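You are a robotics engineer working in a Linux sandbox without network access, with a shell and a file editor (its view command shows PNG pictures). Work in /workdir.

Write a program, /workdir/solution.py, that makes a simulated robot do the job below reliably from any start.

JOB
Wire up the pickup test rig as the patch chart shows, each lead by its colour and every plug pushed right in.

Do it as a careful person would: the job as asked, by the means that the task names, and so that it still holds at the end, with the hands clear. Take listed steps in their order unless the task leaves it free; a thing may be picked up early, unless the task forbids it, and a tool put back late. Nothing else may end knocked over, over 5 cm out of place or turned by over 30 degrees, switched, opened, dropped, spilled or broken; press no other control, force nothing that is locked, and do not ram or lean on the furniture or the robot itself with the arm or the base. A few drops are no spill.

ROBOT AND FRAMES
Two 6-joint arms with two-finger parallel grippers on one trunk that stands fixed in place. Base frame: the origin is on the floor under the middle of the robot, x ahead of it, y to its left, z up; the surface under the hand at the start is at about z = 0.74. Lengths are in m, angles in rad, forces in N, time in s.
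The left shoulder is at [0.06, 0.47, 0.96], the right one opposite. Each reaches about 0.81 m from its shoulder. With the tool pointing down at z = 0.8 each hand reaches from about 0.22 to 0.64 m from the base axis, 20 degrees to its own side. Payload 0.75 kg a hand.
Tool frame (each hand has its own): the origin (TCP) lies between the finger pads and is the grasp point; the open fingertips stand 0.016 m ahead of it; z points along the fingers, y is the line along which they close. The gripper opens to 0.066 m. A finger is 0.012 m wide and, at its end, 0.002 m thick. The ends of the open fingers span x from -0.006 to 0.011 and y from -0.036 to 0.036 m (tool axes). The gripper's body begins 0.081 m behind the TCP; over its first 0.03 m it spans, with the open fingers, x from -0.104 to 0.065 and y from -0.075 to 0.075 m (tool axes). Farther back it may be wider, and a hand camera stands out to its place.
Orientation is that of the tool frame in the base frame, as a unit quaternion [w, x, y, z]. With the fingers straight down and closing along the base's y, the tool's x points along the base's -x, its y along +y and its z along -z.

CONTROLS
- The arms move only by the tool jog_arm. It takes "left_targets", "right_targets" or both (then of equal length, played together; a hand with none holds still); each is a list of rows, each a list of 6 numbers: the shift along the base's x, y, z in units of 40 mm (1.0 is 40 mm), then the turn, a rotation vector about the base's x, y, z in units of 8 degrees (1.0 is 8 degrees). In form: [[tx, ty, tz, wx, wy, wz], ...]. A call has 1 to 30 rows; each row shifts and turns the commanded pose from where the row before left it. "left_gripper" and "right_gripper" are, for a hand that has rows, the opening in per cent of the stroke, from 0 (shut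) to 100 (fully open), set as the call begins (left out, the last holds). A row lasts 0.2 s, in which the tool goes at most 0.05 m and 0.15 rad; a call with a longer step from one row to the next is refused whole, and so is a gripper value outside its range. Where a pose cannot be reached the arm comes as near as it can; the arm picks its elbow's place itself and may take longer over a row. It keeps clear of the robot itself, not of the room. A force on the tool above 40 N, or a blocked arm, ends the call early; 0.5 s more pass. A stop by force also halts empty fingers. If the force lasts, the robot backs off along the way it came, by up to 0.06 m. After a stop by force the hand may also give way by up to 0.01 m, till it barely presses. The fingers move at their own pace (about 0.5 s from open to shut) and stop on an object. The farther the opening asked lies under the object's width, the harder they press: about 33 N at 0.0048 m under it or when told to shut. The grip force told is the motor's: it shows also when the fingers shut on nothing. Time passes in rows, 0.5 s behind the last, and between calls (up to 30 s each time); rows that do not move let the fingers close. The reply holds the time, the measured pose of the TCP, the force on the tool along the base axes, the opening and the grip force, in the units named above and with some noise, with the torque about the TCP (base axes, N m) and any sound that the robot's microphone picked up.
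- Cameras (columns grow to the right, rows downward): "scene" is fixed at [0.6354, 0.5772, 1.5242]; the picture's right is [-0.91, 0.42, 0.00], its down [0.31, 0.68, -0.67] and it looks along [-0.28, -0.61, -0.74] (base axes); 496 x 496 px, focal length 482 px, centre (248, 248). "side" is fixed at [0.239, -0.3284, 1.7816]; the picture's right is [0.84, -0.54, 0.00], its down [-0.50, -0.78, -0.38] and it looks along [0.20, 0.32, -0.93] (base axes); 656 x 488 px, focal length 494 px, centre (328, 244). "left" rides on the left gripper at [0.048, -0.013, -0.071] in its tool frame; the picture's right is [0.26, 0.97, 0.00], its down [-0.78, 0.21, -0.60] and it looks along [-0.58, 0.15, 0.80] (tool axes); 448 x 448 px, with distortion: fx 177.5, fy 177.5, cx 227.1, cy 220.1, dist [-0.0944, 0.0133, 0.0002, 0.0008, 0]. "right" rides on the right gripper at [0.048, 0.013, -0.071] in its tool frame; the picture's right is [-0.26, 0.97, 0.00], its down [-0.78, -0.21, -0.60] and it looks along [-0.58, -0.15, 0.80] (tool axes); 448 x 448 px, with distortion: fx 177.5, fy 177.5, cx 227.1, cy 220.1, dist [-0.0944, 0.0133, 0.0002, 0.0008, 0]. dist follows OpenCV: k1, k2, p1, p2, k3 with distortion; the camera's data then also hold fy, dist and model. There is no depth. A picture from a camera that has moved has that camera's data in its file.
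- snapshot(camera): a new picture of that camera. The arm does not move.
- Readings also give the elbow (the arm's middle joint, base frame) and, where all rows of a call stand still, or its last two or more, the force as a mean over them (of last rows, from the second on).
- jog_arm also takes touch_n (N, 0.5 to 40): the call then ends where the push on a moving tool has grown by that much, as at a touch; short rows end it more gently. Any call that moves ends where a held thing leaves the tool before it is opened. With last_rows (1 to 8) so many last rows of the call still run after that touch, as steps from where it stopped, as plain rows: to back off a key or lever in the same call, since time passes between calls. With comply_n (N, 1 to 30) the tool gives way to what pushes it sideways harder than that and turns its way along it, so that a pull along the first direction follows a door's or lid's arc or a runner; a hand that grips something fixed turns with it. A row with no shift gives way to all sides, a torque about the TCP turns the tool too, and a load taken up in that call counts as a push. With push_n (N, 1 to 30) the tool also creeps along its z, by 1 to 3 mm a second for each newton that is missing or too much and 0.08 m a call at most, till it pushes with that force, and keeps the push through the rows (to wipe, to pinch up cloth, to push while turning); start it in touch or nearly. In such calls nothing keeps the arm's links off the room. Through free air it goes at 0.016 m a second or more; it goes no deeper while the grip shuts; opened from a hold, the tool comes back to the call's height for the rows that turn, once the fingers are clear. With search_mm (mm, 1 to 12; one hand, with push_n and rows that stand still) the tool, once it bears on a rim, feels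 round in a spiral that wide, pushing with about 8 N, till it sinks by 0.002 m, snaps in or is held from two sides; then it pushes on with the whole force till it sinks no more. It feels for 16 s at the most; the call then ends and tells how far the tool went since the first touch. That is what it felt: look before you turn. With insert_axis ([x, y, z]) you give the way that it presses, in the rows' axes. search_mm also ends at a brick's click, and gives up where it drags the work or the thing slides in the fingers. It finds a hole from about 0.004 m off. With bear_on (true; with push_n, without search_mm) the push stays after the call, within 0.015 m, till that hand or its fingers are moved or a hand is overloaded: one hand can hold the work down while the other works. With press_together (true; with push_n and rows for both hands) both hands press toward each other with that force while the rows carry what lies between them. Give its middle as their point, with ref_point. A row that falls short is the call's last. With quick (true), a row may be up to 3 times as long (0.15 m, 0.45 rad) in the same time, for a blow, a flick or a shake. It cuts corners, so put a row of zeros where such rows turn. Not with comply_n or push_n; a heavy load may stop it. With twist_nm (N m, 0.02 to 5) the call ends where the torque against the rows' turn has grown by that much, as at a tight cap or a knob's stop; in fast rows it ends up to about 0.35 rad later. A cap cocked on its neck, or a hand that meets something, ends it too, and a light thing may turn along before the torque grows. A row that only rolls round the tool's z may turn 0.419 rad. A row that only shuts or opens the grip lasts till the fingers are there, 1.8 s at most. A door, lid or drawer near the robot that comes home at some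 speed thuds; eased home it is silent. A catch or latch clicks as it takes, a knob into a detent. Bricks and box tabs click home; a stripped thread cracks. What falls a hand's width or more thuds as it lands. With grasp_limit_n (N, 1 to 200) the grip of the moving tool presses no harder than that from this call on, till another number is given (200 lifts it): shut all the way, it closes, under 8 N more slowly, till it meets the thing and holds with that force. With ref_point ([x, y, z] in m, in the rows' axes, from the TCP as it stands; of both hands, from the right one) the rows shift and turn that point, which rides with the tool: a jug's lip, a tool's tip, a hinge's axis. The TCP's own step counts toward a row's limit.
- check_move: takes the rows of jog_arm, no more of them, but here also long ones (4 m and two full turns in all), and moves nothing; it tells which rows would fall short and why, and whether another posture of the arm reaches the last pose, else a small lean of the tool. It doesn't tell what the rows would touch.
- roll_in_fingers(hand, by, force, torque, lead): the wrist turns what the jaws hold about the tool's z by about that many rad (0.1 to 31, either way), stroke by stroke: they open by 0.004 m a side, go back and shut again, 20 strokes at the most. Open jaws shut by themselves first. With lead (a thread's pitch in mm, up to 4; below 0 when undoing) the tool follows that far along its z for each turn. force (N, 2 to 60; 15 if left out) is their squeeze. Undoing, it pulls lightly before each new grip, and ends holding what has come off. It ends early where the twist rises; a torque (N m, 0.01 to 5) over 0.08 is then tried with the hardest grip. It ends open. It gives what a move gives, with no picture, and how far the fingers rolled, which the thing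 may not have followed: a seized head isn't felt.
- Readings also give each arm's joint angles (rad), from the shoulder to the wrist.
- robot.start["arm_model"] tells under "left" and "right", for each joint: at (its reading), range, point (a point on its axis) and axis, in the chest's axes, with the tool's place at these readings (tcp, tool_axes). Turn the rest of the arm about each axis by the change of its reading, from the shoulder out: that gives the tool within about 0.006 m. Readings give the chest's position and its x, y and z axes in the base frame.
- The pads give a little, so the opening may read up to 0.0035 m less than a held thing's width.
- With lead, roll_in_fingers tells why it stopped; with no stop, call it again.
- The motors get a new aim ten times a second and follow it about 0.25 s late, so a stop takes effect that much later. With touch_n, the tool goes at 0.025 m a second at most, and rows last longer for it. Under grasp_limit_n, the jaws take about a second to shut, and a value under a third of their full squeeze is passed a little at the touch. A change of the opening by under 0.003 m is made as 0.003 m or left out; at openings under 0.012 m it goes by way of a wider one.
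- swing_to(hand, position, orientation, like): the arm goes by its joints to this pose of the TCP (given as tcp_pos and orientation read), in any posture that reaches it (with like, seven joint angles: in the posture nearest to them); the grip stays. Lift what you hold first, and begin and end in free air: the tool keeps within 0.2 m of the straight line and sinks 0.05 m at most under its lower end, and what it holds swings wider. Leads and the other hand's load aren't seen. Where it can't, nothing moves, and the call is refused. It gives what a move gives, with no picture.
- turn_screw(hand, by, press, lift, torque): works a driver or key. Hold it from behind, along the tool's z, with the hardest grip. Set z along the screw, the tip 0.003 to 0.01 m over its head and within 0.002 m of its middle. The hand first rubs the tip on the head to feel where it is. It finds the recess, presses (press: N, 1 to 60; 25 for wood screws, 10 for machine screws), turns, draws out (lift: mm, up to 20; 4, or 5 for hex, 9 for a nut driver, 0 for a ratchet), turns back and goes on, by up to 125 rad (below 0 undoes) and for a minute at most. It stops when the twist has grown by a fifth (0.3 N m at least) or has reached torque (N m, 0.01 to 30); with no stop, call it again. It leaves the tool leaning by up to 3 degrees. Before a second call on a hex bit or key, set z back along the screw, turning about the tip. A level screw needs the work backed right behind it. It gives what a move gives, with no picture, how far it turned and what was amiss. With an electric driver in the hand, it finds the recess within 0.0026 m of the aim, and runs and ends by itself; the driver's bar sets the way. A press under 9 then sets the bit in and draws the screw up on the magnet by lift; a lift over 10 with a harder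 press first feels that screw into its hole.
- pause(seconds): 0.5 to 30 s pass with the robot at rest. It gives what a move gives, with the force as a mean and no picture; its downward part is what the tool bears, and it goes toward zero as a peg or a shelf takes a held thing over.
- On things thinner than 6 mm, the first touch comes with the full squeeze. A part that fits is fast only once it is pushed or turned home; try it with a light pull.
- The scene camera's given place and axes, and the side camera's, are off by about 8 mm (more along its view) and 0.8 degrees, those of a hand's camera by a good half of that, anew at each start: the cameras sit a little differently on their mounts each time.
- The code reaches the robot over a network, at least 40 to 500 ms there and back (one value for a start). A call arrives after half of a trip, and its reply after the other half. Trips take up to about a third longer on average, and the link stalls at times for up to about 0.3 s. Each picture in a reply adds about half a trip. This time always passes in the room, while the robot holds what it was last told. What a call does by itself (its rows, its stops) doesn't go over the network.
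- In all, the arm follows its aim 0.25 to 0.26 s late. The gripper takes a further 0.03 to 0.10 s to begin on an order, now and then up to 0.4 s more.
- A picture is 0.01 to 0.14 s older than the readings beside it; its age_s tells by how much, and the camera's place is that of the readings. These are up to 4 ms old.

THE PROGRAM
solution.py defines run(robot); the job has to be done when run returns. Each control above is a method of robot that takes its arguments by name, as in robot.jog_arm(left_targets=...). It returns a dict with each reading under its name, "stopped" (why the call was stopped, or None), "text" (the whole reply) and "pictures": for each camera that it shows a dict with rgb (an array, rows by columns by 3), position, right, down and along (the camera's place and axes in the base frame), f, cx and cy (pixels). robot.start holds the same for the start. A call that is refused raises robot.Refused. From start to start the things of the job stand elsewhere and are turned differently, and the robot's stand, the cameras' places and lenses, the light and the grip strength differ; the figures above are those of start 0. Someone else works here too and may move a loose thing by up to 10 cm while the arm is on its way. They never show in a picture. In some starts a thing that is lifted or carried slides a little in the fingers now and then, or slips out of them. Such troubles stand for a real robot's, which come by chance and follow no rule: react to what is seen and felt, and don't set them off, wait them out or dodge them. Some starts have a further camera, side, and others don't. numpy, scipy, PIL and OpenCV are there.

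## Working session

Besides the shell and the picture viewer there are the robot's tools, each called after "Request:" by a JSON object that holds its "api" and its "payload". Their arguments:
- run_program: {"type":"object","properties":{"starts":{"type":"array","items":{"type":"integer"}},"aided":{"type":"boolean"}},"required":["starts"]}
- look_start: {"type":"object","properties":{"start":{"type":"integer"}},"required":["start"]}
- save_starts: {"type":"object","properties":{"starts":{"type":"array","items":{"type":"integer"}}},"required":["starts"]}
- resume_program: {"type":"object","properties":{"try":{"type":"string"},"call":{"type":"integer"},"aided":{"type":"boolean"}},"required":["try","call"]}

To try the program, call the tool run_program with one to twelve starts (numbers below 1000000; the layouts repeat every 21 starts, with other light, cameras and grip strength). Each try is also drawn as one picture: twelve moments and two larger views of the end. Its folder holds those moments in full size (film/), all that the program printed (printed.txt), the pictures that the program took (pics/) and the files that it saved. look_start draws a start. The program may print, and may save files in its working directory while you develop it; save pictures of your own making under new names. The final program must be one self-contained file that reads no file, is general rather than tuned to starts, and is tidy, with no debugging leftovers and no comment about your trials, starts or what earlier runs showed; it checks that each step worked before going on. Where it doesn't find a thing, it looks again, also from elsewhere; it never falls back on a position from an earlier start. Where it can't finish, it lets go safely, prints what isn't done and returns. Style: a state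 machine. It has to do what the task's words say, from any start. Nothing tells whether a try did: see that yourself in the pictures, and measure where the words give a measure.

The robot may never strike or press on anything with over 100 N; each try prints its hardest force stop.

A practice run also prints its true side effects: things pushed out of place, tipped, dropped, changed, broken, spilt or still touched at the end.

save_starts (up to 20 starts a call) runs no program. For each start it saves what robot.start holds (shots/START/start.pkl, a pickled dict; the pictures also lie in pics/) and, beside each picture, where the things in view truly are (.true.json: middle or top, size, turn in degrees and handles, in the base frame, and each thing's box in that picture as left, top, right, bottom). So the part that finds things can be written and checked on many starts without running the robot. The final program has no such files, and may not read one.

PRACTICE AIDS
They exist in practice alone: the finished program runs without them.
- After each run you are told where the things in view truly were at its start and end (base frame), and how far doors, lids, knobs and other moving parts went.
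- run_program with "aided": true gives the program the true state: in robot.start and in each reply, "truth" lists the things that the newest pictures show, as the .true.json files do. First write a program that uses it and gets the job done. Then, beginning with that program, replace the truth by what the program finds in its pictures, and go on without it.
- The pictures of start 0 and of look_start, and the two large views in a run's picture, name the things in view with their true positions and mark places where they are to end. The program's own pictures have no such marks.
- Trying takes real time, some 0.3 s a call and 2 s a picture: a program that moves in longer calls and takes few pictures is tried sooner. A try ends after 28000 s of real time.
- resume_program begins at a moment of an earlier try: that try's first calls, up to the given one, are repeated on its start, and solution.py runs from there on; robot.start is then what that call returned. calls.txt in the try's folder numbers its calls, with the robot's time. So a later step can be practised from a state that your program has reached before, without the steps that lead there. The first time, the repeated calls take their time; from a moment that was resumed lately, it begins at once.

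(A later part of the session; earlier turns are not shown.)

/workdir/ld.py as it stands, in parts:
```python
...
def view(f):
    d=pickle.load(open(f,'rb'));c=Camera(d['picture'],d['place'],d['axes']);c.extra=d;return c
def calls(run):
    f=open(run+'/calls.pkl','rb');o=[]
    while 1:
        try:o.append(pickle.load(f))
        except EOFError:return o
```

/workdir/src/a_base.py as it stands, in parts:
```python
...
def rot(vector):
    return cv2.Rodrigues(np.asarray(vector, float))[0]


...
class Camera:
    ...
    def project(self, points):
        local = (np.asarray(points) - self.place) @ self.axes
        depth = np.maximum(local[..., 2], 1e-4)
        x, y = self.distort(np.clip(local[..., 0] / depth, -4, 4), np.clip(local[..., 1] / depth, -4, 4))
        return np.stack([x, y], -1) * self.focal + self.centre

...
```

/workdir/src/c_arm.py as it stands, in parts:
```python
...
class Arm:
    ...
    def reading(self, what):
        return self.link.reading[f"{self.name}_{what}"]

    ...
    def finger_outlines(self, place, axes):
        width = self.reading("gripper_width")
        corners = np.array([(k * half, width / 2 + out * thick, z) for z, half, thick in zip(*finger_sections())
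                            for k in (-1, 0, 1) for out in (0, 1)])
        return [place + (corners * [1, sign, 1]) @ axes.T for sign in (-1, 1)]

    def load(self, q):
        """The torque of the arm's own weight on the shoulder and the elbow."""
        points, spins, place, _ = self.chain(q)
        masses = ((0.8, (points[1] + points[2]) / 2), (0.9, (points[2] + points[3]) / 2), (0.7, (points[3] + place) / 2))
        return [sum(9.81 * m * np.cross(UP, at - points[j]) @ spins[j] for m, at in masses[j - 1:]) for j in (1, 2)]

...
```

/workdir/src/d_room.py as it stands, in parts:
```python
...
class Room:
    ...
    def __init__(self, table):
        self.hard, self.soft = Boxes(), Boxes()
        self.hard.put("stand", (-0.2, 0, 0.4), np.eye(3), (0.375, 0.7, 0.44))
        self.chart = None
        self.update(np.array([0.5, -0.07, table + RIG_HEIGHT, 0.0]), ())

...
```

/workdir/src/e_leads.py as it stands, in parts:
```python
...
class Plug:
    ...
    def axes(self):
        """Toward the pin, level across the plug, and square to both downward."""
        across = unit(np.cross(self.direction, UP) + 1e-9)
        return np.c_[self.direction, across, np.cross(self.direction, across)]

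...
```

```bash
cd /workdir && cat src/e_leads.py src/g_plans.py
```

```text
# ---------------------------------------------------------------- the leads
# Along a plug, from the middle of its barrel toward the pin.

PIN_TIP, PLUG_TAIL, PLUG_RADIUS, PIN_LENGTH = 0.026, -0.022, 0.006, 0.014
PLUG_PARTS = ((-0.012, 0.012, PLUG_RADIUS), (PLUG_TAIL, -0.012, 0.0036), (-0.03, PLUG_TAIL, 0.002))
HUES = {"red": (2, 0.3), "yellow": (49, 0.26), "green": (132, 0.23), "blue": (-136, 0.26), "purple": (-84, 0.16)}


def outline_mask(camera, points, grow=0):
    mask = np.zeros(camera.rgb.shape[:2], np.uint8)
    points = points[(points - camera.place) @ camera.axes[:, 2] > 0.01]
    if len(points) > 2:
        hull = cv2.convexHull(camera.project(points).clip(-2000, 2000).round().astype(np.int32))
        cv2.fillConvexPoly(mask, hull, 1)
    return cv2.dilate(mask, np.ones((2 * grow + 1,) * 2, np.uint8)) > 0


def box_mask(camera, box):
    """The pixels whose rays meet a box."""
    middle, axes, half = box
    rays, eye = camera.all_rays() @ axes, (camera.place - middle) @ axes
    near, far = np.sort([(sign * half - eye) / np.where(abs(rays) < 1e-9, 1e-9, rays) for sign in (-1, 1)], 0)
    return (near.max(-1) < far.min(-1)) & (far.min(-1) > 0)


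class View:
    """A hand's picture, balanced on the grey table, with a map of each lead's colour."""

    def __init__(self, camera, room):
        self.camera, self.maps = camera, {}
        self.ground = camera.on_level_rays(camera.all_rays(), room.table)
        self.fingers = outline_mask(camera, camera.fingers[0], 1) | outline_mask(camera, camera.fingers[1], 1)
        self.hidden = self.fingers.copy()
        for name, (middle, axes, half) in room.hard.boxes.items():
            if name in ("pickups", "chart", "stand") or name.startswith("trimmer"):
                self.hidden |= box_mask(camera, (middle, axes, half + 0.003))
        self.panel = box_mask(camera, room.hard.boxes["rig"])
        self.on_table = (camera.all_rays()[..., 2] < -0.2) & (abs(self.ground[..., :2] - (0.55, -0.05)) < (0.33, 0.6)).all(-1)
        rgb = cv2.GaussianBlur(camera.rgb.astype(np.float32), (0, 0), 0.7)
        grey = self.on_table & ~self.hidden & ~self.panel
        grey = rgb[grey if grey.sum() > 500 else ~self.fingers]
        self.grey = float(np.median(grey))
        self.rgb = rgb / np.median((grey + 1) / (grey + 1).mean(1, keepdims=True), 0)
        share = self.rgb / (self.rgb.sum(-1, keepdims=True) + 0.15 * self.grey)
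        chroma = share @ np.array([1, -0.5 + 0.866j, -0.5 - 0.866j])
        self.hue, self.saturation = np.angle(chroma), abs(chroma)

    def colour_map(self, colour):
        """From 0 to 1, how much each pixel looks like this lead."""
        if colour not in self.maps:
            if colour == "white":
                light = np.log(np.maximum(self.rgb.min(-1), 0.8 * self.grey)).astype(np.float32)
                size = int(np.clip(0.024 * self.camera.focal[0] / (self.camera.place[2] - self.ground[0, 0, 2]), 15, 61))
                around = cv2.morphologyEx(light, cv2.MORPH_OPEN, np.ones((size, size), np.uint8))
                score = (light - around - 0.06) / 0.3 * np.clip((0.09 - self.saturation) / 0.04, 0, 1)
            else:
                hue, saturation = HUES[colour]
                off = np.degrees(abs(wrap(self.hue - rad(hue))))
                score = (self.saturation / saturation - 0.15) / 0.7 * np.clip((17 - off) / 7, 0, 1)
            self.maps[colour] = (np.clip(score, 0, 1) * ~self.hidden).astype(np.float32)
        return self.maps[colour]

    def evidence(self, colour):
        """The colour's map, and as a second channel the weight of each pixel: none where something else covers it."""
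        if (colour, "weighted") not in self.maps:
            others = sum(self.colour_map(other) for other in HUES if other != colour)
            self.maps[colour, "weighted"] = np.dstack([self.colour_map(colour), np.clip(1 - 2 * others, 0, 1) * ~self.hidden])
        return self.maps[colour, "weighted"].astype(np.float32)

    def blobs(self, colour, room):
        """Where this colour is as thick as a barrel, as points at the height of a lying plug; thickest first."""
        mask = cv2.morphologyEx((self.colour_map(colour) > 0.45).astype(np.uint8), cv2.MORPH_CLOSE, np.ones((3, 3), np.uint8))
        radius = cv2.GaussianBlur(cv2.distanceTransform(mask, cv2.DIST_L2, 5), (0, 0), 1)
        peaks = np.argwhere((radius == cv2.dilate(radius, np.ones((7, 7), np.uint8))) & (radius > 1.5) & (self.on_table | self.panel))
        found = []
        for i, j in peaks:
            point = self.camera.on_level([j, i], room.table + PLUG_RADIUS + RIG_HEIGHT * self.panel[i, j])
            depth = (point - self.camera.place) @ self.camera.axes[:, 2]
            found.append((radius[i, j] * depth / self.camera.focal[0], point))
        points = []
        for thickness, point in sorted(found, key=lambda blob: -blob[0]):
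            if 0.0032 < thickness < 0.02 and all(norm(point - other) > 0.015 for other in points):
                points.append(point)
        return points

    def likeness(self, colour, middles, directions, step):
        """For each of many poses of a plug, how well its outline correlates with the colour's map."""
        sight = middles - self.camera.place
        blur = (0.7 * norm(sight, axis=1) / self.camera.focal[0] + 0.2 * step)[:, None, None]
        sight = unit(sight)
        side = unit(np.cross(sight, directions))
        cosine = (sight * directions).sum(1)[:, None, None]
        sine = np.sqrt(np.maximum(1 - cosine ** 2, 1e-4))
        u = np.arange(-0.011, 0.01101, step)[None, :, None]
        v = np.linspace(-0.026 * sine - 0.008 * abs(cosine), 0.018 * sine + 0.01 * abs(cosine), int(0.048 / step), axis=2)[..., 0]
        outside = np.min([np.maximum(abs(u) - r, abs(v - (a + b) / 2 * sine) - (b - a) / 2 * sine
                                     - abs(cosine) * np.sqrt(np.maximum(r * r - u * u, 0))) for a, b, r in PLUG_PARTS], 0)
        model = np.clip(0.5 - outside / (3 * blur), 0, 1).reshape(len(middles), -1)
        depth = np.clip(v / sine, PLUG_TAIL, 0.012) * cosine
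        points = middles[:, None, None] + sum(length[..., None] * way[:, None, None] for length, way in
                                              ((u, side), (v, np.cross(side, sight)), (depth, sight)))
        seen, weight = self.camera.sample(points.reshape(len(middles), -1, 3), self.evidence(colour)).transpose(2, 0, 1)
        total = weight.sum(1, keepdims=True) + 1e-6
        seen, model = (a - (a * weight).sum(1, keepdims=True) / total for a in (seen, model))
        spread = ((seen * seen + 0.01) * weight).sum(1) * (model * model * weight).sum(1)
        return (seen * model * weight).sum(1) / np.sqrt(spread + 1e-9) * np.minimum(weight.mean(1) / 0.4, 1)


class Plug:
    """The middle of a plug's barrel, the way that its pin points, and how well the pictures bear that out."""

    def __init__(self, middle, direction, score=0.0):
        self.middle, self.direction, self.score = middle, direction, score

    @property
    def axes(self):
        """Toward the pin, level across the plug, and square to both downward."""
        across = unit(np.cross(self.direction, UP) + 1e-9)
        return np.c_[self.direction, across, np.cross(self.direction, across)]

    @property
    def yaw(self):
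        return np.arctan2(self.direction[1], self.direction[0])

    @property
    def dip(self):
        return -np.arcsin(self.direction[2])

    def at(self, along):
        return self.middle + along * self.direction

    def refined(self, views, colour, spread, rounds=6):
        """The best-fitting pose nearby; spread holds the shifts along the plug's axes, its swing and its dip."""
        random, axes = np.random.default_rng(0), self.axes
        mean, root = np.zeros(5), np.diag(spread)
        for _ in range(rounds):
            trials = mean + random.standard_normal((80, 5)) @ root
            trials[0] = mean
            middles = self.middle + trials[:, :3] @ axes.T
            directions = unit(self.direction + trials[:, 3:] @ axes[:, 1:].T)
            scores = np.mean([view.likeness(colour, middles, directions, 0.0012) for view in views], 0)
            best = trials[np.argsort(-scores)[:12]]
            root = np.linalg.qr(np.r_[(best - best.mean(0)) / 3, 0.35 * root], "r")
            mean = best.mean(0)
        return Plug(self.middle + axes @ mean[:3], unit(self.direction + axes[:, 1:] @ mean[3:]), scores.max())


def best_pose(views, colour, middles, directions):
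    middles, directions = (np.array(column) for column in zip(*product(middles, directions)))
    scores = np.mean([view.likeness(colour, middles, directions, 0.0022) for view in views], 0)
    return Plug(middles[scores.argmax()], directions[scores.argmax()], scores.max())


def lying_plug(view, colour, point):
    """The plug that best fits a blob of one view, taken to lie flat."""
    middles = point + 0.005 * np.array([(0, 0, 0), (1, 0, 0), (-1, 0, 0), (0, 1, 0), (0, -1, 0)])
    plug = best_pose([view], colour, middles, [heading(k * np.pi / 12) for k in range(24)])
    return plug.refined([view], colour, (0.003, 0.002, 0, 0.12, 0), 4)


def spatial_plug(views, colour, point, table):
    """The plug that best fits a blob of the last view in all the views, however it lies or hangs."""
    eye = views[-1].camera.place
    heights = np.arange(table + 0.003, min(table + 0.13, eye[2] - 0.06), 0.003)
    line = eye + (point - eye) * ((heights - eye[2]) / (point[2] - eye[2]))[:, None]
    thick = np.min([view.camera.sample(line[None], cv2.blur(view.colour_map(colour), (7, 7)))[0] for view in views], 0)
    directions = [np.cos(dip) * heading(yaw) - np.sin(dip) * UP for dip in rad([-20, 0, 20, 40, 60, 80])
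                  for yaw in np.linspace(0, 2 * np.pi, int(20 * np.cos(dip)) + 2)[1:]]
    plug = best_pose(views, colour, line[np.argsort(-thick)[:8]], directions)
    return plug.refined(views, colour, (0.003, 0.002, 0.003, 0.15, 0.2), 8)


# ---------------------------------------------------------------- plans

GRIP_ALONG = -0.0015
PICK_OPENING, RELEASE_OPENING = 38, 32
PICK_TILT = rad(40)
CORD_REACH = 0.19
HOVER = 0.025


class Grasp:
    """How a hand takes a plug: tilted toward its pin, rolled about it, the camera on the pin's side or not."""

    def __init__(self, arm, tilt, roll=0.0, flipped=False):
        self.arm, self.tilt, self.roll, self.flipped = arm, tilt, roll, flipped
        self.point = (0.006 * abs(np.sin(tilt)) + 0.016 * np.cos(tilt) - 0.0062) / np.cos(tilt) * UP

    def pose(self, plug, roll=None):
        turn = rot((self.roll if roll is None else roll, 0, 0))
        axes = plug.axes @ turn @ rot_y(self.tilt) @ rot_z(np.pi * self.flipped)
        return plug.at(GRIP_ALONG) - axes @ self.point, axes

    def held(self):
        """The plug in the tool frame, if the grasp goes as planned."""
        direction = (rot_y(self.tilt) @ rot_z(np.pi * self.flipped))[0]
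        return Plug(self.point - GRIP_ALONG * direction, direction)

    def joints(self, room, plug, roll=None):
        """The joints at the grasp and before it, or None where the hand does not get there."""
        place, axes = self.pose(plug, roll)
        low, high = (self.arm.inverse(place + shift, axes) for shift in (0 * UP, 0.01 * UP - 0.03 * axes[:, 2]))
        if min(self.arm.slack(low), self.arm.slack(high)) < 0.04 or abs(low - high).max() > 0.7:
            return None
        raised = self.arm.inverse(place + 0.004 * UP, axes)
        if raised is None or min(room.clearance(self.arm, q, PICK_OPENING / 100 * STROKE) for q in (raised, high)) < 0.001:
            return None
        return low, high


def upright(held, yaw):
    """Tool axes that point the held plug straight down, the fingers toward yaw."""
    axes = leaning(yaw, np.arctan2(held.direction[0], held.direction[2]))
    return rot(np.cross(axes @ held.direction, -UP)) @ axes


def plan_insertion(room, arm, held, socket, random=None):
    """The cost and the tool axes of the best way to put the held plug into a socket, or None."""
    ways, width = [], RELEASE_OPENING / 100 * STROKE
    for turn in rad(np.arange(-90, 121, 7.5)):
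        axes = upright(held, room.yaw + turn)
        place = room.socket(socket) - axes @ held.at(PIN_TIP)
        poses = [arm.inverse(place + shift, axes) for shift in (-PIN_LENGTH * UP, HOVER * UP, -0.05 * axes[:, 2])]
        if min(map(arm.slack, poses)) < 0.03 or np.ptp(poses, axis=0).max() > 0.8:
            continue
        if min(room.clearance(arm, q, width, [socket]) for q in poses) < 0.001:
            continue
        seated = poses[0]
        beside = room.clearance(arm, seated, width, ["rig", socket])
        cost = (0.3 * abs(turn) + 2 * max(0.6 - seated[4], 0) + 2 * max(1.1 - seated[2], 0) + 60 * max(0.012 - beside, 0)
                + 2 * max(0.3 - arm.slack(seated), 0) + 4 * room.intrusion(arm, seated, width, [socket]))
        ways.append((cost + (random() if random else 0), axes))
    return min(ways, key=lambda way: way[0]) if ways else None


def lying_places(room, socket, anchor, random):
    """Poses in which to lay a plug down along the rig's front, best first."""
    places = []
    for x, y, way in product((-0.155, -0.175), np.arange(-0.27, 0.3, 0.03), (1, -1)):
        plug = Plug(room.to_base((x, y, PLUG_RADIUS - RIG_HEIGHT)), heading(room.yaw + way * rad(80)))
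        if min(plug.middle[0], plug.at(-0.05)[0]) < 0.255:
            continue
        cost = (-0.155 - x) * 10 + random()
        if anchor is None:
            cost += 3 * abs(y - SOCKETS[socket][1] - 0.1) + (way > 0)
        else:
            span = norm(plug.at(PLUG_TAIL) - anchor)
            if span > CORD_REACH - 0.015:
                continue
            cost += 10 * abs(way * room.to_panel(plug.middle)[1] - way * room.to_panel(anchor)[1] - 0.08)
        places.append((cost, plug))
    return [plug for _, plug in sorted(places, key=lambda place: place[0])]


def way_round(room, start, end):
    """Points that lead a trailing cord from start round the rig's corner to end, which lies in front of it."""
    (x, y, _), last = room.to_panel(start), room.to_panel(end)
    side, points = np.sign(y), []
    if x > -0.02:
        points.append((x - 0.08, side * max(abs(y), 0.29)))
    if x > -0.13 and abs(y) > 0.15:
        points.append((-0.16, side * 0.26))
    points = [room.to_base((*point, last[2])) for point in points] + [end]
    return [np.maximum(point, (0.27, -1, 0)) for point in points]
```

```bash
cd /workdir && cat src/h_job.py
```

```text
# ---------------------------------------------------------------- the job

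TABLE_HEIGHT = 0.74
LEAD_ORDER = lambda wiring: sorted(wiring, key=lambda colour: -max(SOCKETS[name][1] for name in wiring[colour]))
CALIBRATION_POSES = ((-0.07, -0.05, 0.11, 0, 0), (-0.08, 0.03, 0.09, 0, 35), (-0.05, 0, 0.09, 75, 35), (-0.04, -0.1, 0.09, -25, 30),
                     (-0.05, -0.08, 0.1, 110, 5), (-0.05, -0.1, 0.1, -70, 0), (-0.05, -0.02, 0.08, 40, 15))
SURVEY_SPOTS = ((-0.05, 0.31), (-0.05, -0.31), (-0.17, 0.1), (-0.17, -0.1), (0.13, 0.32), (0.13, -0.32),
                (0, 0.1), (0, -0.1), (-0.15, 0.42), (-0.15, -0.42), (0.05, 0.48), (0.05, -0.48))
PECKS = np.array([(0, 0), (1.3, 0), (-1.3, 0), (0, 1.1), (0, -1.1), (2.6, 0), (-2.6, 0), (1.5, 1.1), (-1.5, -1.1),
                  (1.5, -1.1), (-1.5, 1.1), (3.9, 0), (-3.9, 0)]) / 1000
MOST_SETBACKS = 10


class Job:
    """The state machine: each state is a method that returns the next state."""

    def __init__(self, robot):
        self.link = Link(robot)
        self.arms = [Arm(self.link, "left"), Arm(self.link, "right")]
        self.calibration = Calibration(self.arms, TABLE_HEIGHT)
        self.room = Room(TABLE_HEIGHT)
        self.arm, self.parked = self.arms[1], set()
        self.wiring, self.seated, self.last_seen, self.setbacks = {}, {}, {}, Counter()
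        self.colour = self.socket = self.plug = self.views = self.grasp = self.held = self.place = None
        self.generator = np.random.default_rng(0)

    def run(self, state):
        while state:
            trace(self, state)
            try:
                state = state()
            except (Setback, self.link.robot.Refused) as setback:
                say('SETBACK', self.colour, setback)
                self.setbacks[self.colour] += 1
                state = self.recover if self.setbacks[self.colour] < MOST_SETBACKS + 3 else None

    # ---- helpers

    def random(self):
        """Noise on the plans' costs that grows with each setback, so that a failed way is not simply repeated."""
        return min(0.3 * self.setbacks[self.colour], 1.0) * self.generator.random()

    def anchor(self):
        """Where the cord of the present lead leaves the rig, if one of its plugs is in."""
        for name, colour in self.seated.items():
            if colour == self.colour:
                return self.room.socket(name) + 0.034 * UP
        return None

    def travel(self, goal, opening=None, step=0.035, allowed=None):
        arm = self.arm
        width = max(arm.reading("gripper_width"), (opening or 0) / 100 * STROKE)
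        path = self.room.route(arm, arm.joints, goal, width, step, allowed)
        if path is None:
            raise Setback("found no free way for the hand")
        arm.follow(path, opening=opening, still=1)

    def park(self):
        arm = self.arm
        if arm not in self.parked:
            self.travel(arm.inverse(np.array([0.3, -0.42 * arm.side, 1.03]), leaning(0, 0)))
            self.parked.add(arm)

    def use(self, arm):
        if arm is not self.arm:
            self.park()
        self.arm = arm
        self.parked.discard(arm)

    def look(self, tag=''):
        camera = self.arm.look()
        keep(camera, f'{self.colour}_{tag}', fingers=camera.fingers, room=self.room, pose=self.arm.pose)
        return View(camera, self.room)

    def look_at(self, target, distances, tag='', **aside):
        """A view of target by the hand that suits it, or None."""
        arms = [self.arm] if aside else sorted(self.arms, key=lambda arm: norm(target - arm.shoulder) - 0.1 * (arm is self.arm))
        for arm in arms:
            q = self.room.viewpoint(arm, target, distances, **aside)
            if q is not None:
                self.use(arm)
                self.travel(q, opening=100)
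                return self.look(tag)
        return None

    def free_plugs(self, view, colour):
        """The plugs of a lead that a view seems to show outside the sockets, likeliest first."""
        points = view.blobs(colour, self.room)
        for name in self.seated:
            rays = unit(self.room.socket(name) + np.outer((0.005, 0.015, 0.025), UP) - view.camera.place)
            points = [p for p in points if norm(rays - unit(p - view.camera.place), axis=1).min() * norm(p - view.camera.place) > 0.009]
        plugs = [lying_plug(view, colour, point) for point in points[:5]]
        return sorted((plug for plug in plugs if plug.score > 0.5), key=lambda plug: -plug.score)

    def check_grip(self):
        if self.arm.reading("gripper_width") < 0.008:
            raise Setback("the plug slipped out of the fingers")

    # ---- states

    def start(self):
        for arm in self.arms:
            self.arm = arm
            self.park()
        return self.calibrate

    def calibrate(self):
        for arm in self.arms:
            self.use(arm)
            for x, y in ((0.43, 0.03), (0.4, 0.1), (0.43, -0.05), (0.48, 0.05)):
                if not self.calibration.count(arm):
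                    self.calibrate_at(np.array([x, y - 0.13 * (arm.side > 0), 0.91]), 10, 10)
            for x, y, z, yaw, tilt in CALIBRATION_POSES:
                if 0 < self.calibration.count(arm) < 9:
                    self.calibrate_at(self.room.to_base((x, arm.side * y + 0.06 * (arm.side < 0), z)), yaw, tilt)
            if self.calibration.count(arm) < 4:
                raise Setback("did not see the rig")
        say('cal', self.calibration.rig, [(self.calibration.count(a), a.offsets, a.mount_error) for a in self.arms])
        return self.read_chart

    def calibrate_at(self, place, yaw, tilt):
        arm = self.arm
        q = arm.inverse(place, leaning(arm.side * rad(yaw), rad(tilt)))
        if arm.slack(q) > 0.05:
            self.travel(q)
            if self.calibration.add(arm, arm.look()):
                self.room.update(self.calibration.rig, self.seated)

    def read_chart(self):
        arm = self.arm
        for y, yaw in ((-0.03, 0), (-0.1, 20)):
            q = arm.inverse(self.room.to_base((-0.04, y, 0.13)), leaning(self.room.yaw + rad(yaw), rad(70)))
            if arm.slack(q) > 0.05:
                self.travel(q)
                self.look('chart')
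        self.wiring = {"red": ("SWITCH 1", "NECK"), "white": ("SWITCH 2", "MIDDLE"), "blue": ("SWITCH 3", "BRIDGE"),
                       "green": ("SWITCH OUT", "VOLUME IN"), "yellow": ("VOLUME OUT", "TONE IN"), "purple": ("TONE OUT", "METER")}
        self.room.hard.put("chart", self.room.to_base((0.25, 0, 0.05)), self.room.axes, (0.1, 0.2, 0.12))
        return self.survey

    def survey(self):
        scores = Counter()
        for x, y in sorted(SURVEY_SPOTS[:2] + SURVEY_SPOTS[4:6], key=lambda spot: spot[1]):
            view = self.look_at(self.room.to_base((x, y, -RIG_HEIGHT)), (0.24,), 'survey')
            for colour in self.wiring if view else ():
                for plug in self.free_plugs(view, colour)[:1]:
                    score = plug.score - norm(plug.middle - view.camera.place)
                    if score > scores[colour]:
                        scores[colour], self.last_seen[colour] = score, plug.middle
        say('survey', self.last_seen, scores)
        return self.choose

    def choose(self):
        """Works from left to right, each lead's front socket first."""
        for colour in LEAD_ORDER(self.wiring):
            free = sorted((name for name in self.wiring[colour] if name not in self.seated), key=lambda name: (SOCKETS[name][0], -SOCKETS[name][1]))
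            if free and self.setbacks[colour] < MOST_SETBACKS:
                self.colour, self.socket = colour, free[0]
                return self.find
        return self.finish

    def find(self):
        room, colour = self.room, self.colour
        spots = [room.to_base((x, y, -RIG_HEIGHT)) for x, y in SURVEY_SPOTS]
        if colour in self.last_seen:
            spots = [self.last_seen[colour]] + sorted(spots, key=lambda spot: norm(spot - self.last_seen[colour]))
        for spot in spots:
            wide = self.look_at(np.r_[spot[:2], room.level(spot) + 0.01], (0.18, 0.24), 'wide')
            guesses = self.free_plugs(wide, colour) if wide else []
            say('guesses', [(g.middle, round(np.degrees(g.yaw)), round(g.score, 2)) for g in guesses])
            for guess in guesses[:2]:
                close = self.look_at(guess.middle, (0.14, 0.18, 0.22), 'close', apart_from=wide.camera.place, along=guess.direction)
                if close:
                    self.views = [wide, close]
                    near = [plug for plug in self.free_plugs(close, colour) if norm(plug.middle - guess.middle) < 0.1]
                    plugs = [spatial_plug(self.views, colour, plug.middle, room.table) for plug in near[:3]]
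                    say('plugs', [show(self, p) for p in plugs])
                    self.plugs = [plug for plug in plugs if plug.score > 0.72]
                    if self.plugs:
                        return self.plan
        raise Setback("did not find the plug")

    def direct_grasps(self, plug):
        """The grasps, with their costs, from which a lying plug can go straight into its socket."""
        grasps = []
        for arm, tilt in product(self.arms, PICK_TILT + rad(np.array([0, -4]))):
            grasp = Grasp(arm, tilt)
            if (arm, tilt) not in self.insertions:
                self.insertions[arm, tilt] = plan_insertion(self.room, arm, grasp.held(), self.socket)
            way = self.insertions[arm, tilt]
            poses = way and grasp.joints(self.room, plug)
            if poses:
                cost = way[0] + 3 * (PICK_TILT - tilt) + 2 * max(0.3 - arm.slack(poses[0]), 0)
                grasps.append((cost + self.random(), plug, grasp, None))
        return grasps

    def lying_place(self, grasp, places):
        return next((place for place in places if grasp.joints(self.room, place, roll=0)), None)

    def good_places(self):
        """Where a plug that is laid down can be taken again for its socket, even if it turns a little."""
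        places = lying_places(self.room, self.socket, self.anchor(), self.random)
        turned = [[bool(self.direct_grasps(Plug(place.middle, heading(place.yaw + turn)))) for turn in (0, -0.25, 0.25)] for place in places]
        return [place for least in (3, 2, 1) for place, ok in zip(places, turned) if ok[0] and sum(ok) == least]

    def plan(self):
        room, self.insertions = self.room, {}
        for plug in self.plugs:
            if abs(plug.dip) < rad(3):
                plug.direction = heading(plug.yaw)
        lying = [plug for plug in self.plugs if -rad(6) < plug.dip < rad(14) and plug.middle[2] < room.level(plug.middle) + 0.014]
        ways = [way for plug in lying for way in self.direct_grasps(plug)]
        if not ways:
            places, fits = self.good_places(), {}
            for plug, arm, tilt, roll, flipped in product(self.plugs, self.arms, rad(np.arange(-45, 46, 15)), rad(np.array([0, -20, 20, -40, 40])), (False, True)):
                grasp = Grasp(arm, tilt, roll, flipped)
                poses = grasp.joints(room, plug)
                if poses:
                    if (arm, tilt, flipped) not in fits:
                        fits[arm, tilt, flipped] = self.lying_place(grasp, places)
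                    place = fits[arm, tilt, flipped]
                    if place:
                        lean = np.arccos(-grasp.pose(plug)[1][2, 2])
                        cost = (lean + abs(roll) + 0.5 * abs(tilt) + 0.1 * places.index(place) + 2 * max(0.3 - arm.slack(poses[0]), 0)
                                + 60 * max(0.012 - room.clearance(arm, poses[0], 0.025, ["table"]), 0)
                                + 4 * room.intrusion(arm, poses[0], 0.025) + 0.3 * (arm is not self.arm))
                        ways.append((cost + self.random(), plug, grasp, place))
        if not ways:
            raise Setback("found no way to take the plug")
        _, self.plug, self.grasp, self.place = min(ways, key=lambda way: way[0] + 3 * (1 - way[1].score))
        self.last_seen[self.colour] = self.plug.middle
        say('plan', show(self, self.plug), self.grasp.arm.name, np.degrees([self.grasp.tilt, self.grasp.roll]), self.grasp.flipped, self.place and show(self, self.place))
        return self.pick

    def pick(self):
        room, grasp, plug, colour = self.room, self.grasp, self.plug, self.colour
        same_hand = grasp.arm is self.arm
        self.use(grasp.arm)
        arm = self.arm
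        self.travel(grasp.joints(room, plug)[1], opening=60)
        view = self.look('before')
        plug = plug.refined([view], colour, (0.004, 0.004, 0, 0.08, 0) if same_hand else (0.007, 0.007, 0, 0.1, 0))
        say('before', show(self, plug), 'shift', (plug.middle - self.plug.middle) @ self.plug.axes * 1000)
        if plug.score < 0.65:
            raise Setback("the plug is not where it was")
        place, axes = grasp.pose(plug)
        resting = plug.middle[2] < room.level(plug.middle) + 0.014
        arm.grip(PICK_OPENING)
        miss = arm.home_in(place + 0.005 * UP * resting, axes, -0.015 * axes[:, 2], 0.002)
        touched = resting and arm.move(arm.pose[0] - 0.014 * UP, axes, 0.002, touch_n=3)
        say('touch', touched, miss * 1000, 'z', (arm.pose[0] - place) * 1000)
        width = arm.grip(0)
        say('width', width, arm.reading('grasp_force'), (arm.pose[0] - place) * 1000)
        if not 0.008 < width < 0.02:
            raise Setback("the fingers missed the plug")
        self.held = grasp.held()
        if self.place is None:
            place, axes = arm.pose
            expected = Plug(place + axes @ self.held.middle + 0.012 * np.sin(max(plug.dip, 0)) * UP, axes @ self.held.direction)
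            seen = expected.refined([self.look('shut')], colour, (0.003, 0.001, 0, 0.02, 0))
            self.held = Plug((seen.middle - place) @ axes, seen.direction @ axes, seen.score)
            say('held', self.held.at(PIN_TIP) * 1000, self.held.direction, round(seen.score, 2), 'shift', (seen.middle - expected.middle) @ expected.axes * 1000, 'stereo', (plug.middle - seen.middle) @ expected.axes * 1000)
            if not touched or width > 0.0125 or seen.score < 0.65 or abs((seen.middle - expected.middle) @ expected.direction) > 0.004:
                raise Setback("the plug lies badly in the fingers")
        self.lift()
        return self.carry if self.place is None else self.lay_down

    def lift(self):
        arm = self.arm
        place, axes = arm.pose
        for shift in (0.04 * UP, 0.03 * UP - 0.02 * axes[:, 2], 0.015 * UP):
            path = arm.line(arm.joints, place + shift, step=0.012)
            if path:
                arm.follow(path)
                return

    def bring(self, goal, points):
        """Carries the held plug by way of these points to the joints of goal, never drawing its cord tight."""
        arm, room, anchor = self.arm, self.room, self.anchor()
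        stops, axes = [goal], arm.forward(goal)[1]
        for point in points[::-1]:
            turns = [rot_z(k * np.pi / 12) @ axes for k in range(24)]
            poses = [arm.inverse(point - turned @ self.held.middle, turned) for turned in turns]
            poses = [q for q in poses if arm.slack(q) > 0.1 and room.clearance(arm, q, 0.012) > 0.012]
            if poses:
                stops.insert(0, min(poses, key=lambda q: norm(q - stops[0])))

        def span(q):
            place, axes = arm.forward(q)
            return norm(place + axes @ self.held.at(PLUG_TAIL) - anchor)

        limit = None if anchor is None else max(CORD_REACH, span(arm.joints) + 0.005)
        for q in stops:
            self.travel(q, step=0.025, allowed=limit and (lambda q: span(q) < limit))
            self.last_seen[self.colour] = arm.locate(self.held.middle)
            self.check_grip()

    def lay_down(self):
        arm, room, grasp = self.arm, self.room, self.grasp
        place, axes = grasp.pose(self.place, roll=0)
        high = grasp.joints(room, self.place, roll=0)[1]
        points = [] if self.anchor() is not None else way_round(room, arm.pose[0], self.place.middle + 0.07 * UP)[:-1]
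        self.bring(high, points)
        arm.move(place + 0.007 * UP, axes, 0.01)
        arm.move(place - 0.006 * UP, axes, 0.002, touch_n=3)
        self.held = None
        arm.grip(PICK_OPENING)
        arm.move(place + 0.015 * UP - 0.03 * axes[:, 2], axes, 0.012)
        self.last_seen[self.colour] = self.place.middle
        return self.find

    def carry(self):
        arm, room = self.arm, self.room
        way = plan_insertion(room, arm, self.held, self.socket, self.random)
        if way is None:
            raise Setback("found no way into the socket")
        self.axes = way[1]
        hover = arm.inverse(room.socket(self.socket) + HOVER * UP - self.axes @ self.held.at(PIN_TIP), self.axes)
        say('way', round(way[0], 2), 'yaw', round(np.degrees(np.arctan2(self.axes[1, 2], self.axes[0, 2]) - room.yaw)), hover)
        points, trailing = [], None
        if self.anchor() is None:
            y = SOCKETS[self.socket][1]
            side = np.sign(room.to_panel(arm.pose[0])[1] - y)
            points = way_round(room, arm.pose[0], room.to_base((-0.165, y - 0.08 * side, 0.035)))
            trailing = room.to_base((-0.15, y + 0.09 * side, -RIG_HEIGHT))
        self.bring(hover, points)
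        if trailing is not None:
            self.last_seen[self.colour] = trailing
        return self.aim

    def aim(self):
        """Finds the socket in the hand's own picture, then feels for it with the pin."""
        arm, room, axes = self.arm, self.room, self.axes
        tip = self.held.at(PIN_TIP) + arm.pin_error
        hole = room.socket(self.socket)
        arm.home_in(hole + 0.006 * UP, axes, 0.012 * UP, 0.003, tip)
        view = self.look('hover')
        found = track_panel(self.calibration.on_panel(view.camera), (8, 4), (0.0015, 0.004))
        if found:
            seen = found[0]
            hole = view.camera.place + view.camera.axes @ seen.axes.T @ (np.r_[SOCKETS[self.socket], 0] - seen.place)
        say('hole', bool(found), (hole - room.socket(self.socket)) * 1000)
        forward = unit(axes[:, 2] * (1, 1, 0))
        surface = hole[2]
        for number, (ahead, aside) in enumerate(PECKS):
            target = np.r_[hole[:2], surface] + ahead * forward + aside * np.cross(UP, forward)
            miss = arm.home_in(target + 0.003 * UP, axes, 0.01 * UP, 0.0005, tip, again=True)
            depths = self.peck(target, tip)
            at = arm.locate(tip)
            say('peck', number, 'miss', miss * 1000, 'depths', np.array(depths) * 1000, 'at', (at - hole) @ forward * 1000, (at - hole) @ np.cross(UP, forward) * 1000)
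            self.check_grip()
            if depths[-1] > 0.0035:
                self.hole, self.tip = np.r_[at[:2], surface], tip
                return self.push
            surface = at[2] + 0.0003 if number == 0 else max(surface, at[2])
        raise Setback("the pin did not find the socket")

    def peck(self, target, tip):
        """Lowers the pin in small steps till it stands or is well in; returns its depths under target."""
        arm, axes = self.arm, self.axes
        start = arm.aim
        place, height = arm.forward(start)[0], arm.locate(tip)[2]
        depths, drop = [target[2] - height], 0
        while depths[-1] < 0.0045:
            step = 0.0035 if drop == 0 else 0.0016
            path = [arm.inverse(place - (drop + share * step) * UP, axes, start) for share in (0.35, 0.7, 1)]
            arm.follow(path, again=True, still=1)
            drop += step
            depths.append(target[2] - arm.locate(tip)[2])
            if drop - (depths[-1] - depths[0]) > 0.0028:
                break
        return depths

    def push(self):
        arm, axes, tip, hole = self.arm, self.axes, self.tip, self.hole
        snaps = self.link.snaps
        for attempt in range(3):
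            force, trim = 0, np.zeros(6)
            offset = arm.forward(arm.aim)[0] + axes @ tip - arm.locate(tip) if attempt == 0 else np.zeros(3)
            depth = hole[2] - arm.locate(tip)[2]
            while force < 24 and self.link.snaps == snaps and depth < 0.018:
                point = np.r_[hole[:2], hole[2] - depth]
                level, lower = (arm.inverse(point - k * UP - axes @ tip, axes, arm.aim) for k in (0, 0.0015))
                trim += 0.5 * (level - arm.joints)
                arm.press(lower + trim, point, force)
                before, depth = depth, hole[2] - arm.locate(tip)[2]
                say('push', force, 'at', np.round((arm.locate(tip) - hole) * 1000, 1), 'rot', np.round(np.degrees(rotvec(arm.pose[1] @ axes.T)), 1), arm.reading('force'), self.link.snaps - snaps)
                force += 3 if depth - before < 0.0007 else 0.5
                self.check_grip()
            point = np.r_[hole[:2], hole[2] - depth]
            level = arm.inverse(point - axes @ tip, axes, arm.aim)
            if self.link.snaps > snaps:
                arm.press(level + trim, point, force + 1)
                say('last', np.round((arm.locate(tip) - hole) * 1000, 1))
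            arm.press(level + trim, point, 0)
            if self.link.snaps > snaps:
                return self.release
            if depth < 0.007:
                break
            arm.grip(RELEASE_OPENING)
            self.look('regrip')
            arm.grip(0)
            hole = np.r_[arm.locate(tip)[:2], hole[2]]
        raise Setback("the plug did not snap in")

    def release(self):
        arm = self.arm
        self.held = None
        arm.grip(RELEASE_OPENING)
        self.seated[self.socket] = self.colour
        self.room.update(self.calibration.rig, self.seated)
        place, axes = arm.pose
        arm.move(place + 0.012 * UP - 0.05 * axes[:, 2], axes, 0.01)
        view = self.look('seated')
        plug = Plug(self.room.socket(self.socket) + 0.012 * UP, unit(np.array([1e-3, 0, -1]))).refined([view], self.colour, (0.002, 0.001, 0.001, 0, 0))
        say('SEATED', self.socket, (plug.middle - self.room.socket(self.socket)) * 1000, round(plug.score, 2))
        shot(self.link, 'scene')
        return self.choose

    def recover(self):
        """Frees the hand after a setback, and lays down what it still holds."""
        arm = self.arm
        holding = self.held is not None and 0.003 < arm.reading("gripper_width") < 0.02
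        if holding:
            self.lift()
            self.insertions = {}
            self.place = self.lying_place(self.grasp, self.good_places())
            if self.place:
                return self.lay_down
        self.held = None
        arm.grip(PICK_OPENING)
        self.lift()
        return self.choose if self.wiring else self.calibrate

    def finish(self):
        self.park()
        missing = [name for name in SOCKETS if name not in self.seated]
        if missing:
            print("Not done: no plug is seated in " + ", ".join(missing) + ".")
        return None
```

```bash
cd /workdir && cat src/dev.py ld.py t8.py; ls; ls runs
```

```text
# ---- development harness
import pickle as _pk, os as _os, time as _tm
np.set_printoptions(precision=4,suppress=True,linewidth=200)
def say(*a):
    with open('log.txt','a') as f: print(f'[{Rec.n}]',*a,file=f)
class Rec:
    n=0
    def __init__(s,robot): s._r=robot; s.start=robot.start; s.Refused=robot.Refused
    def __getattr__(s,name):
        def f(**k):
            r=getattr(s._r,name)(**k); Rec.n+=1
            with open('calls.pkl','ab') as o: _pk.dump((Rec.n,name,k,{a:b for a,b in r.items() if a!='pictures'}),o)
            return r
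        return f
def checkpoint(obj,link,tag=''):
    r=link.robot; link.robot=None
    _os.makedirs('ck',exist_ok=True); _pk.dump(obj,open(f'ck/{Rec.n}.pkl','wb')); link.robot=r; say('checkpoint',tag)
def keep(cam,tag,**extra):
    _os.makedirs('views',exist_ok=True)
    _pk.dump(dict(picture=cam.picture,place=cam.place,axes=cam.axes,**extra),open(f'views/{Rec.n:04d}_{tag}.pkl','wb'))
    cv2.imwrite(f'views/{Rec.n:04d}_{tag}.png',cam.rgb[...,::-1])
import sys as _sys, types as _ty
_m=_ty.ModuleType('sol'); _sys.modules['sol']=_m
def _register():
    for k,v in list(globals().items()):
        if isinstance(v,type) and v.__module__==__name__: v.__module__='sol'; setattr(_m,k,v)
def restore(robot,path):
    _register()
    obj=_pk.load(open(path,'rb')); link=obj[0]; link.robot=Rec(robot); Rec.n=int(_os.path.basename(path)[:-4]); return obj
def shot(link,c,tag=''):
    cv2.imwrite(f'views/{Rec.n+1:04d}_{c}{tag}.png',link.call('snapshot',camera=c)['pictures'][c]['rgb'][...,::-1])
def show(job,p):
    return f'<{np.round(job.room.to_panel(p.middle)*1000,1)} yaw {np.degrees(wrap(p.yaw-job.room.yaw)):.0f} dip {np.degrees(p.dip):.1f} s {p.score:.2f}>'
STOP=lambda job,state:False
def trace(job,state):
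    say('==',state.__name__,job.colour,job.socket,job.arm.name,'t',job.link.reading['clock'],'real',round(_tm.time()-_t0),'cpu',round(_tm.process_time()))
    if state.__name__ in ('read_chart','survey','find','pick','carry','aim','lay_down'):
        _register();l=job.link;r=l.robot;l.robot=None;l.reading.pop('pictures',None);v=job.views;job.views=None
        _os.makedirs('ck',exist_ok=True);_pk.dump((l,job,state.__name__),open(f'ck/{Rec.n}.pkl','wb'));l.robot=r;job.views=v
    if STOP(job,state): raise SystemExit
_t0=_tm.time()
def begin(robot,ck=None):
    _register()
    try:
        if ck:
            l,job,state=restore(robot,'/workdir/runs/'+ck);job.run(getattr(job,state))
        else:
            job=Job(Rec(robot));job.run(job.start)
    except SystemExit: pass
    except Exception:
        import traceback;say(traceback.format_exc())
import sys,types,pickle,glob,numpy as np,cv2
src=''.join(open(f).read() for f in sorted(glob.glob('/workdir/src/[a-z]_*.py')))
S=types.ModuleType('sol');sys.modules['sol']=S;exec(compile(src,'sol','exec'),S.__dict__)
globals().update({k:v for k,v in S.__dict__.items() if not k.startswith('__')})
np.set_printoptions(precision=4,suppress=True,linewidth=200)
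def view(f):
    d=pickle.load(open(f,'rb'));c=Camera(d['picture'],d['place'],d['axes']);c.extra=d;return c
def calls(run):
    f=open(run+'/calls.pkl','rb');o=[]
    while 1:
        try:o.append(pickle.load(f))
        except EOFError:return o
from ld import *
import time
link,L,R,cal,T=pickle.load(open('runs/008_start0/ck/48.pkl','rb'))
room=Room(.74);room.update(cal.rig,())
for f,w in (('0037_far',.03),('0039_near',.03),('0048_shut',.011)):
    c=view(f'runs/008_start0/views/{f}.pkl');ax=c.axes@(rot(R.mount_error[3:])@R.mount[1]).T
    link.reading['right_gripper_width']=w;c.fingers=R.finger_outlines(c.place-ax@(R.mount[0]+R.mount_error[:3]),ax)
    t=time.time();v=View(c,room);t1=time.time();B=v.blobs('white',room);t2=time.time()
    for b in B[:4]:
        p=lying_plug(v,'white',b);print(f,p.middle,np.degrees(p.yaw),p.score)
    print(t1-t,t2-t1,time.time()-t2)
    globals()[f[5:]]=v
t=time.time();p=spatial_plug([far,shut],'white',p.middle if 0 else lying_plug(shut,'white',B[0]).middle,room.table);print(p.middle,np.degrees([p.yaw,p.dip]),p.score,time.time()-t)
cv2.imwrite('v/a.png',np.hstack([np.dstack([v.evidence('white')[...,0]]*2+[v.camera.rgb[...,0]/400+.3*v.hidden])*255 for v in (far,near,shut)]))
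t=time.time();q=room.viewpoint(R,np.array([.4,-.35,.75]),(.18,.24));print(q,time.time()-t)
t=time.time();P=room.route(R,R.inverse(np.array([.4,0,.9]),leaning(0,0)),q,.06);print(len(P),time.time()-t)
for s in SOCKETS:
    t=time.time();print(s,[(a.name,w and (round(w[0],2),round(np.degrees(np.arctan2(w[1][1,2],w[1][0,2])-room.yaw)))) for a in (L,R) for w in [plan_insertion(room,a,Grasp(a,PICK_TILT).held(),s)]],round(time.time()-t,2))
__pycache__
ba.py
cam.py
e.py
exp1.py
exp2.py
exp3.py
exp4.py
explib.py
fr.py
fr2.py
kfit.py
kin.py
ld.py
lib.py
mk.sh
mock.py
model.pkl
mont.py
panel0.py
panel1.py
pics
runs
shots
solution.py
src
start0
t1.py
t2.py
t3.py
t4.py
t5.py
t6.py
t7.py
t8.py
tr.py
v
views.pkl
zoom.py
003_start0
004_start0
004_start1
005_start0
005_start1
005_start2
005_start3
006_start0
006_start1
006_start2
006_start3
007_start4
007_start5
007_start6
008_start0
009_start0
010_start0
011_start0
012_start0
013_start0
014_start0
015_start0
016_start0
017_start0
018_start0
019_start0
020_start0
```

```bash
cd /workdir && cat > t9.py <<'E'
from ld import *
link,L,R,cal,T=pickle.load(open('runs/008_start0/ck/48.pkl','rb'))
out=[]
for f,w in (('0037_far',.03),('0039_near',.03),('0048_shut',.011)):
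    c=view(f'runs/008_start0/views/{f}.pkl');ax=c.axes@(rot(R.mount_error[3:])@R.mount[1]).T
    link.reading['right_gripper_width']=w;o=c.place-ax@(R.mount[0]+R.mount_error[:3]);F=R.finger_outlines(o,ax)
    im=cv2.resize(c.rgb[...,::-1],None,fx=2,fy=2,interpolation=cv2.INTER_CUBIC)
    im=(255*(im/255.)**.6).astype(np.uint8)
    for g in F:
        for p in c.project(g): cv2.circle(im,tuple(((p+.5)*2).astype(int)),2,(0,0,255),-1)
    out.append(im)
cv2.imwrite('v/a.png',np.hstack(out[1:]))
print([ (n,r['right_gripper_width']) for n,_,k,r in calls('runs/008_start0') if n in (36,37,38,39,47,48) and 'right_gripper_width' in r])
E
python3 t9.py
```

```text
[(36, 0.03), (38, 0.03), (47, 0.0108)]
```

View /workdir/v/a.png

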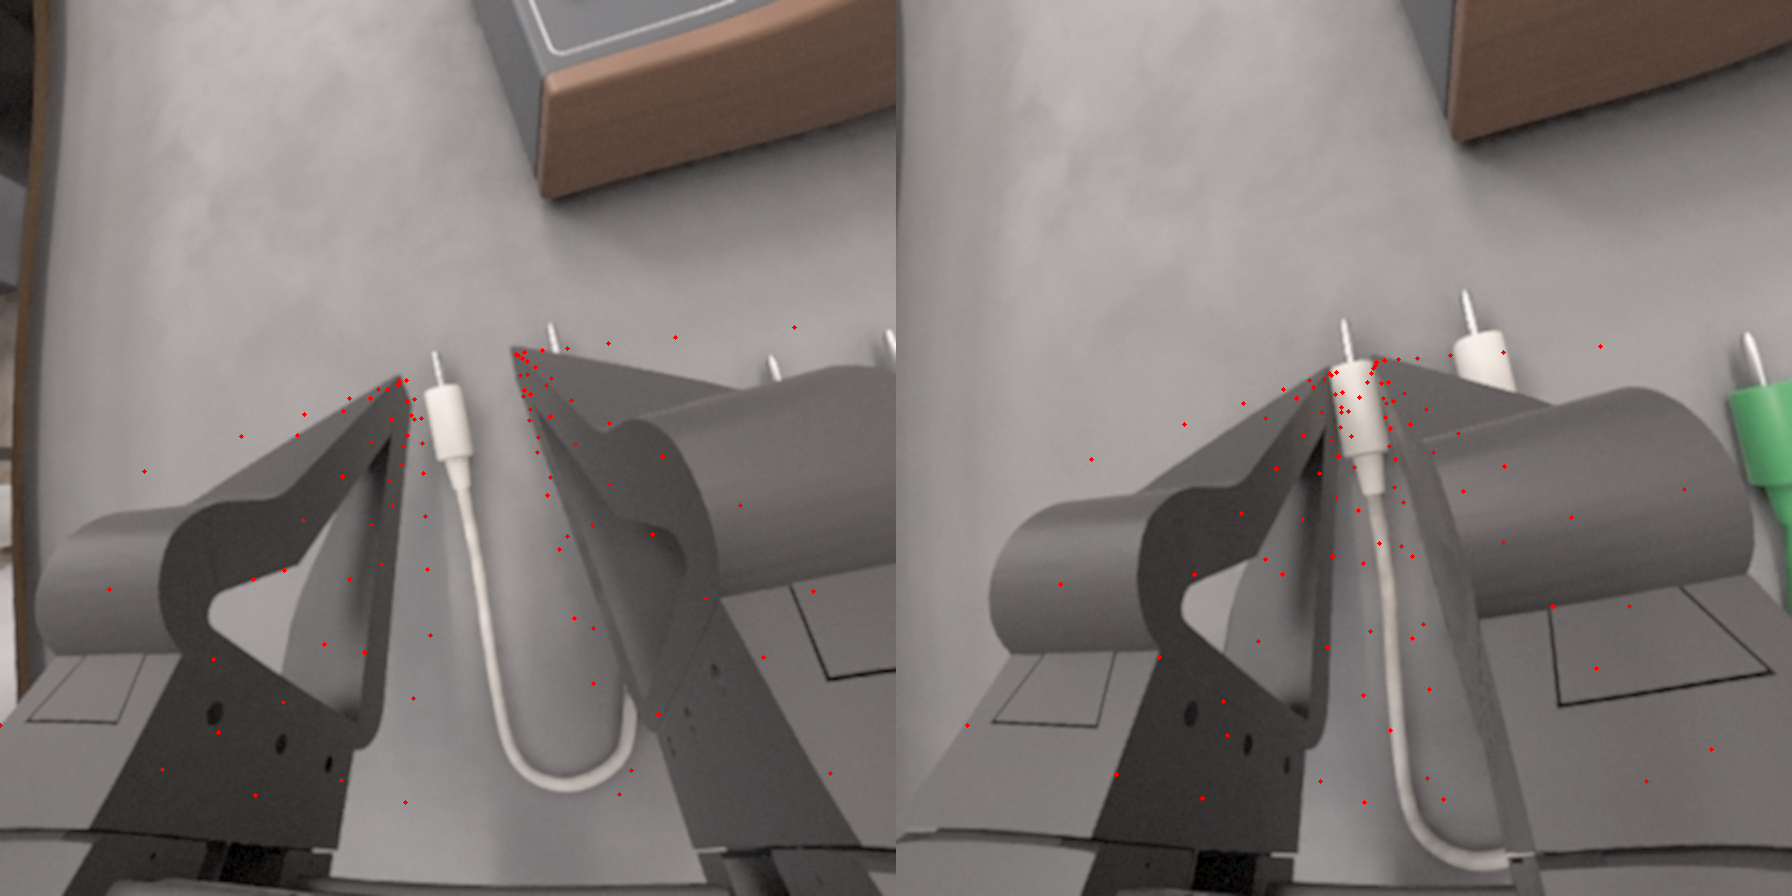

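```bash
cd /workdir && python3 - <<'E'
import re
p='src/e_leads.py';s=open(p).read()
s=s.replace("self.hidden = self.fingers.copy()","self.hidden = np.zeros_like(self.fingers)")
s=s.replace("grey = self.on_table & ~self.hidden & ~self.panel","grey = self.on_table & ~(self.hidden | self.panel | self.fingers)")
s=s.replace("light = np.log(np.maximum(self.rgb.min(-1), 0.8 * self.grey)).astype(np.float32)","light = np.log(np.maximum(self.rgb.min(-1), (0.85 + 0.2 * self.fingers) * self.grey)).astype(np.float32)")
open(p,'w').write(s)
p='src/d_room.py';s=open(p).read()
s=s.replace('(-0.2, 0, 0.4), np.eye(3), (0.375, 0.7, 0.44))','(-0.2, 0, 0.79), np.eye(3), (0.375, 0.7, 0.05))')
open(p,'w').write(s)
E
python3 t8.py
```

```text
0037_far [ 0.3856 -0.3568  0.7459] 98.47725421288504 0.9224350157860558
0037_far [ 0.4275 -0.2022  0.7879] -80.59888694706714 0.819965899367897
0037_far [ 0.4265 -0.1958  0.7879] 99.87942023792543 0.7730762130302128
0037_far [ 0.4553 -0.1896  0.7879] -176.55245835924228 0.5753380069536476
0.3987457752227783 0.01408243179321289 0.10193991661071777
0039_near [ 0.3854 -0.3562  0.7459] 97.82114587017102 0.9157709848286805
0039_near [ 0.4026 -0.3477  0.7459] 101.13045118675915 0.7037413010612246
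0.3066287040710449 0.013875722885131836 0.05349302291870117
0048_shut [ 0.4256 -0.3396  0.7459] -93.0613659242345 0.6338116494718886
0048_shut [ 0.3911 -0.3543  0.7459] -85.73692990729334 0.6668130684115555
0.30254316329956055 0.01289987564086914 0.06277704238891602
[ 0.4256 -0.3466  0.7484] [34.1198 73.8224] 0.43127996446842154 0.145477294921875
[-0.0821  0.3325  2.0124  0.5351  1.0205  0.5948] 0.03957009315490723
17 0.0077571868896484375
SWITCH 1 [('left', (np.float64(0.0), 0)), ('right', (np.float64(0.12), 15))] 0.02
SWITCH 2 [('left', (np.float64(0.0), 0)), ('right', (np.float64(0.04), 0))] 0.02
SWITCH 3 [('left', (np.float64(0.02), 0)), ('right', (np.float64(0.0), 0))] 0.02
SWITCH OUT [('left', (np.float64(0.12), -22)), ('right', (np.float64(0.0), 0))] 0.02
VOLUME IN [('left', (np.float64(0.41), -38)), ('right', (np.float64(0.01), 0))] 0.02
VOLUME OUT [('left', (np.float64(1.23), -52)), ('right', (np.float64(0.12), 0))] 0.02
TONE IN [('left', None), ('right', (np.float64(0.05), -7))] 0.02
TONE OUT [('left', None), ('right', (np.float64(0.26), 0))] 0.02
NECK [('left', (np.float64(0.0), 0)), ('right', (np.float64(0.52), 15))] 0.02
MIDDLE [('left', (np.float64(0.26), -22)), ('right', (np.float64(0.0), 0))] 0.02
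BRIDGE [('left', (np.float64(1.81), -45)), ('right', (np.float64(0.04), -7))] 0.02
METER [('left', None), ('right', (np.float64(0.14), -15))] 0.02[ WARN:0@1.659] global loadsave.cpp:1063 imwrite_ Unsupported depth image for selected encoder is fallbacked to CV_8U.
```

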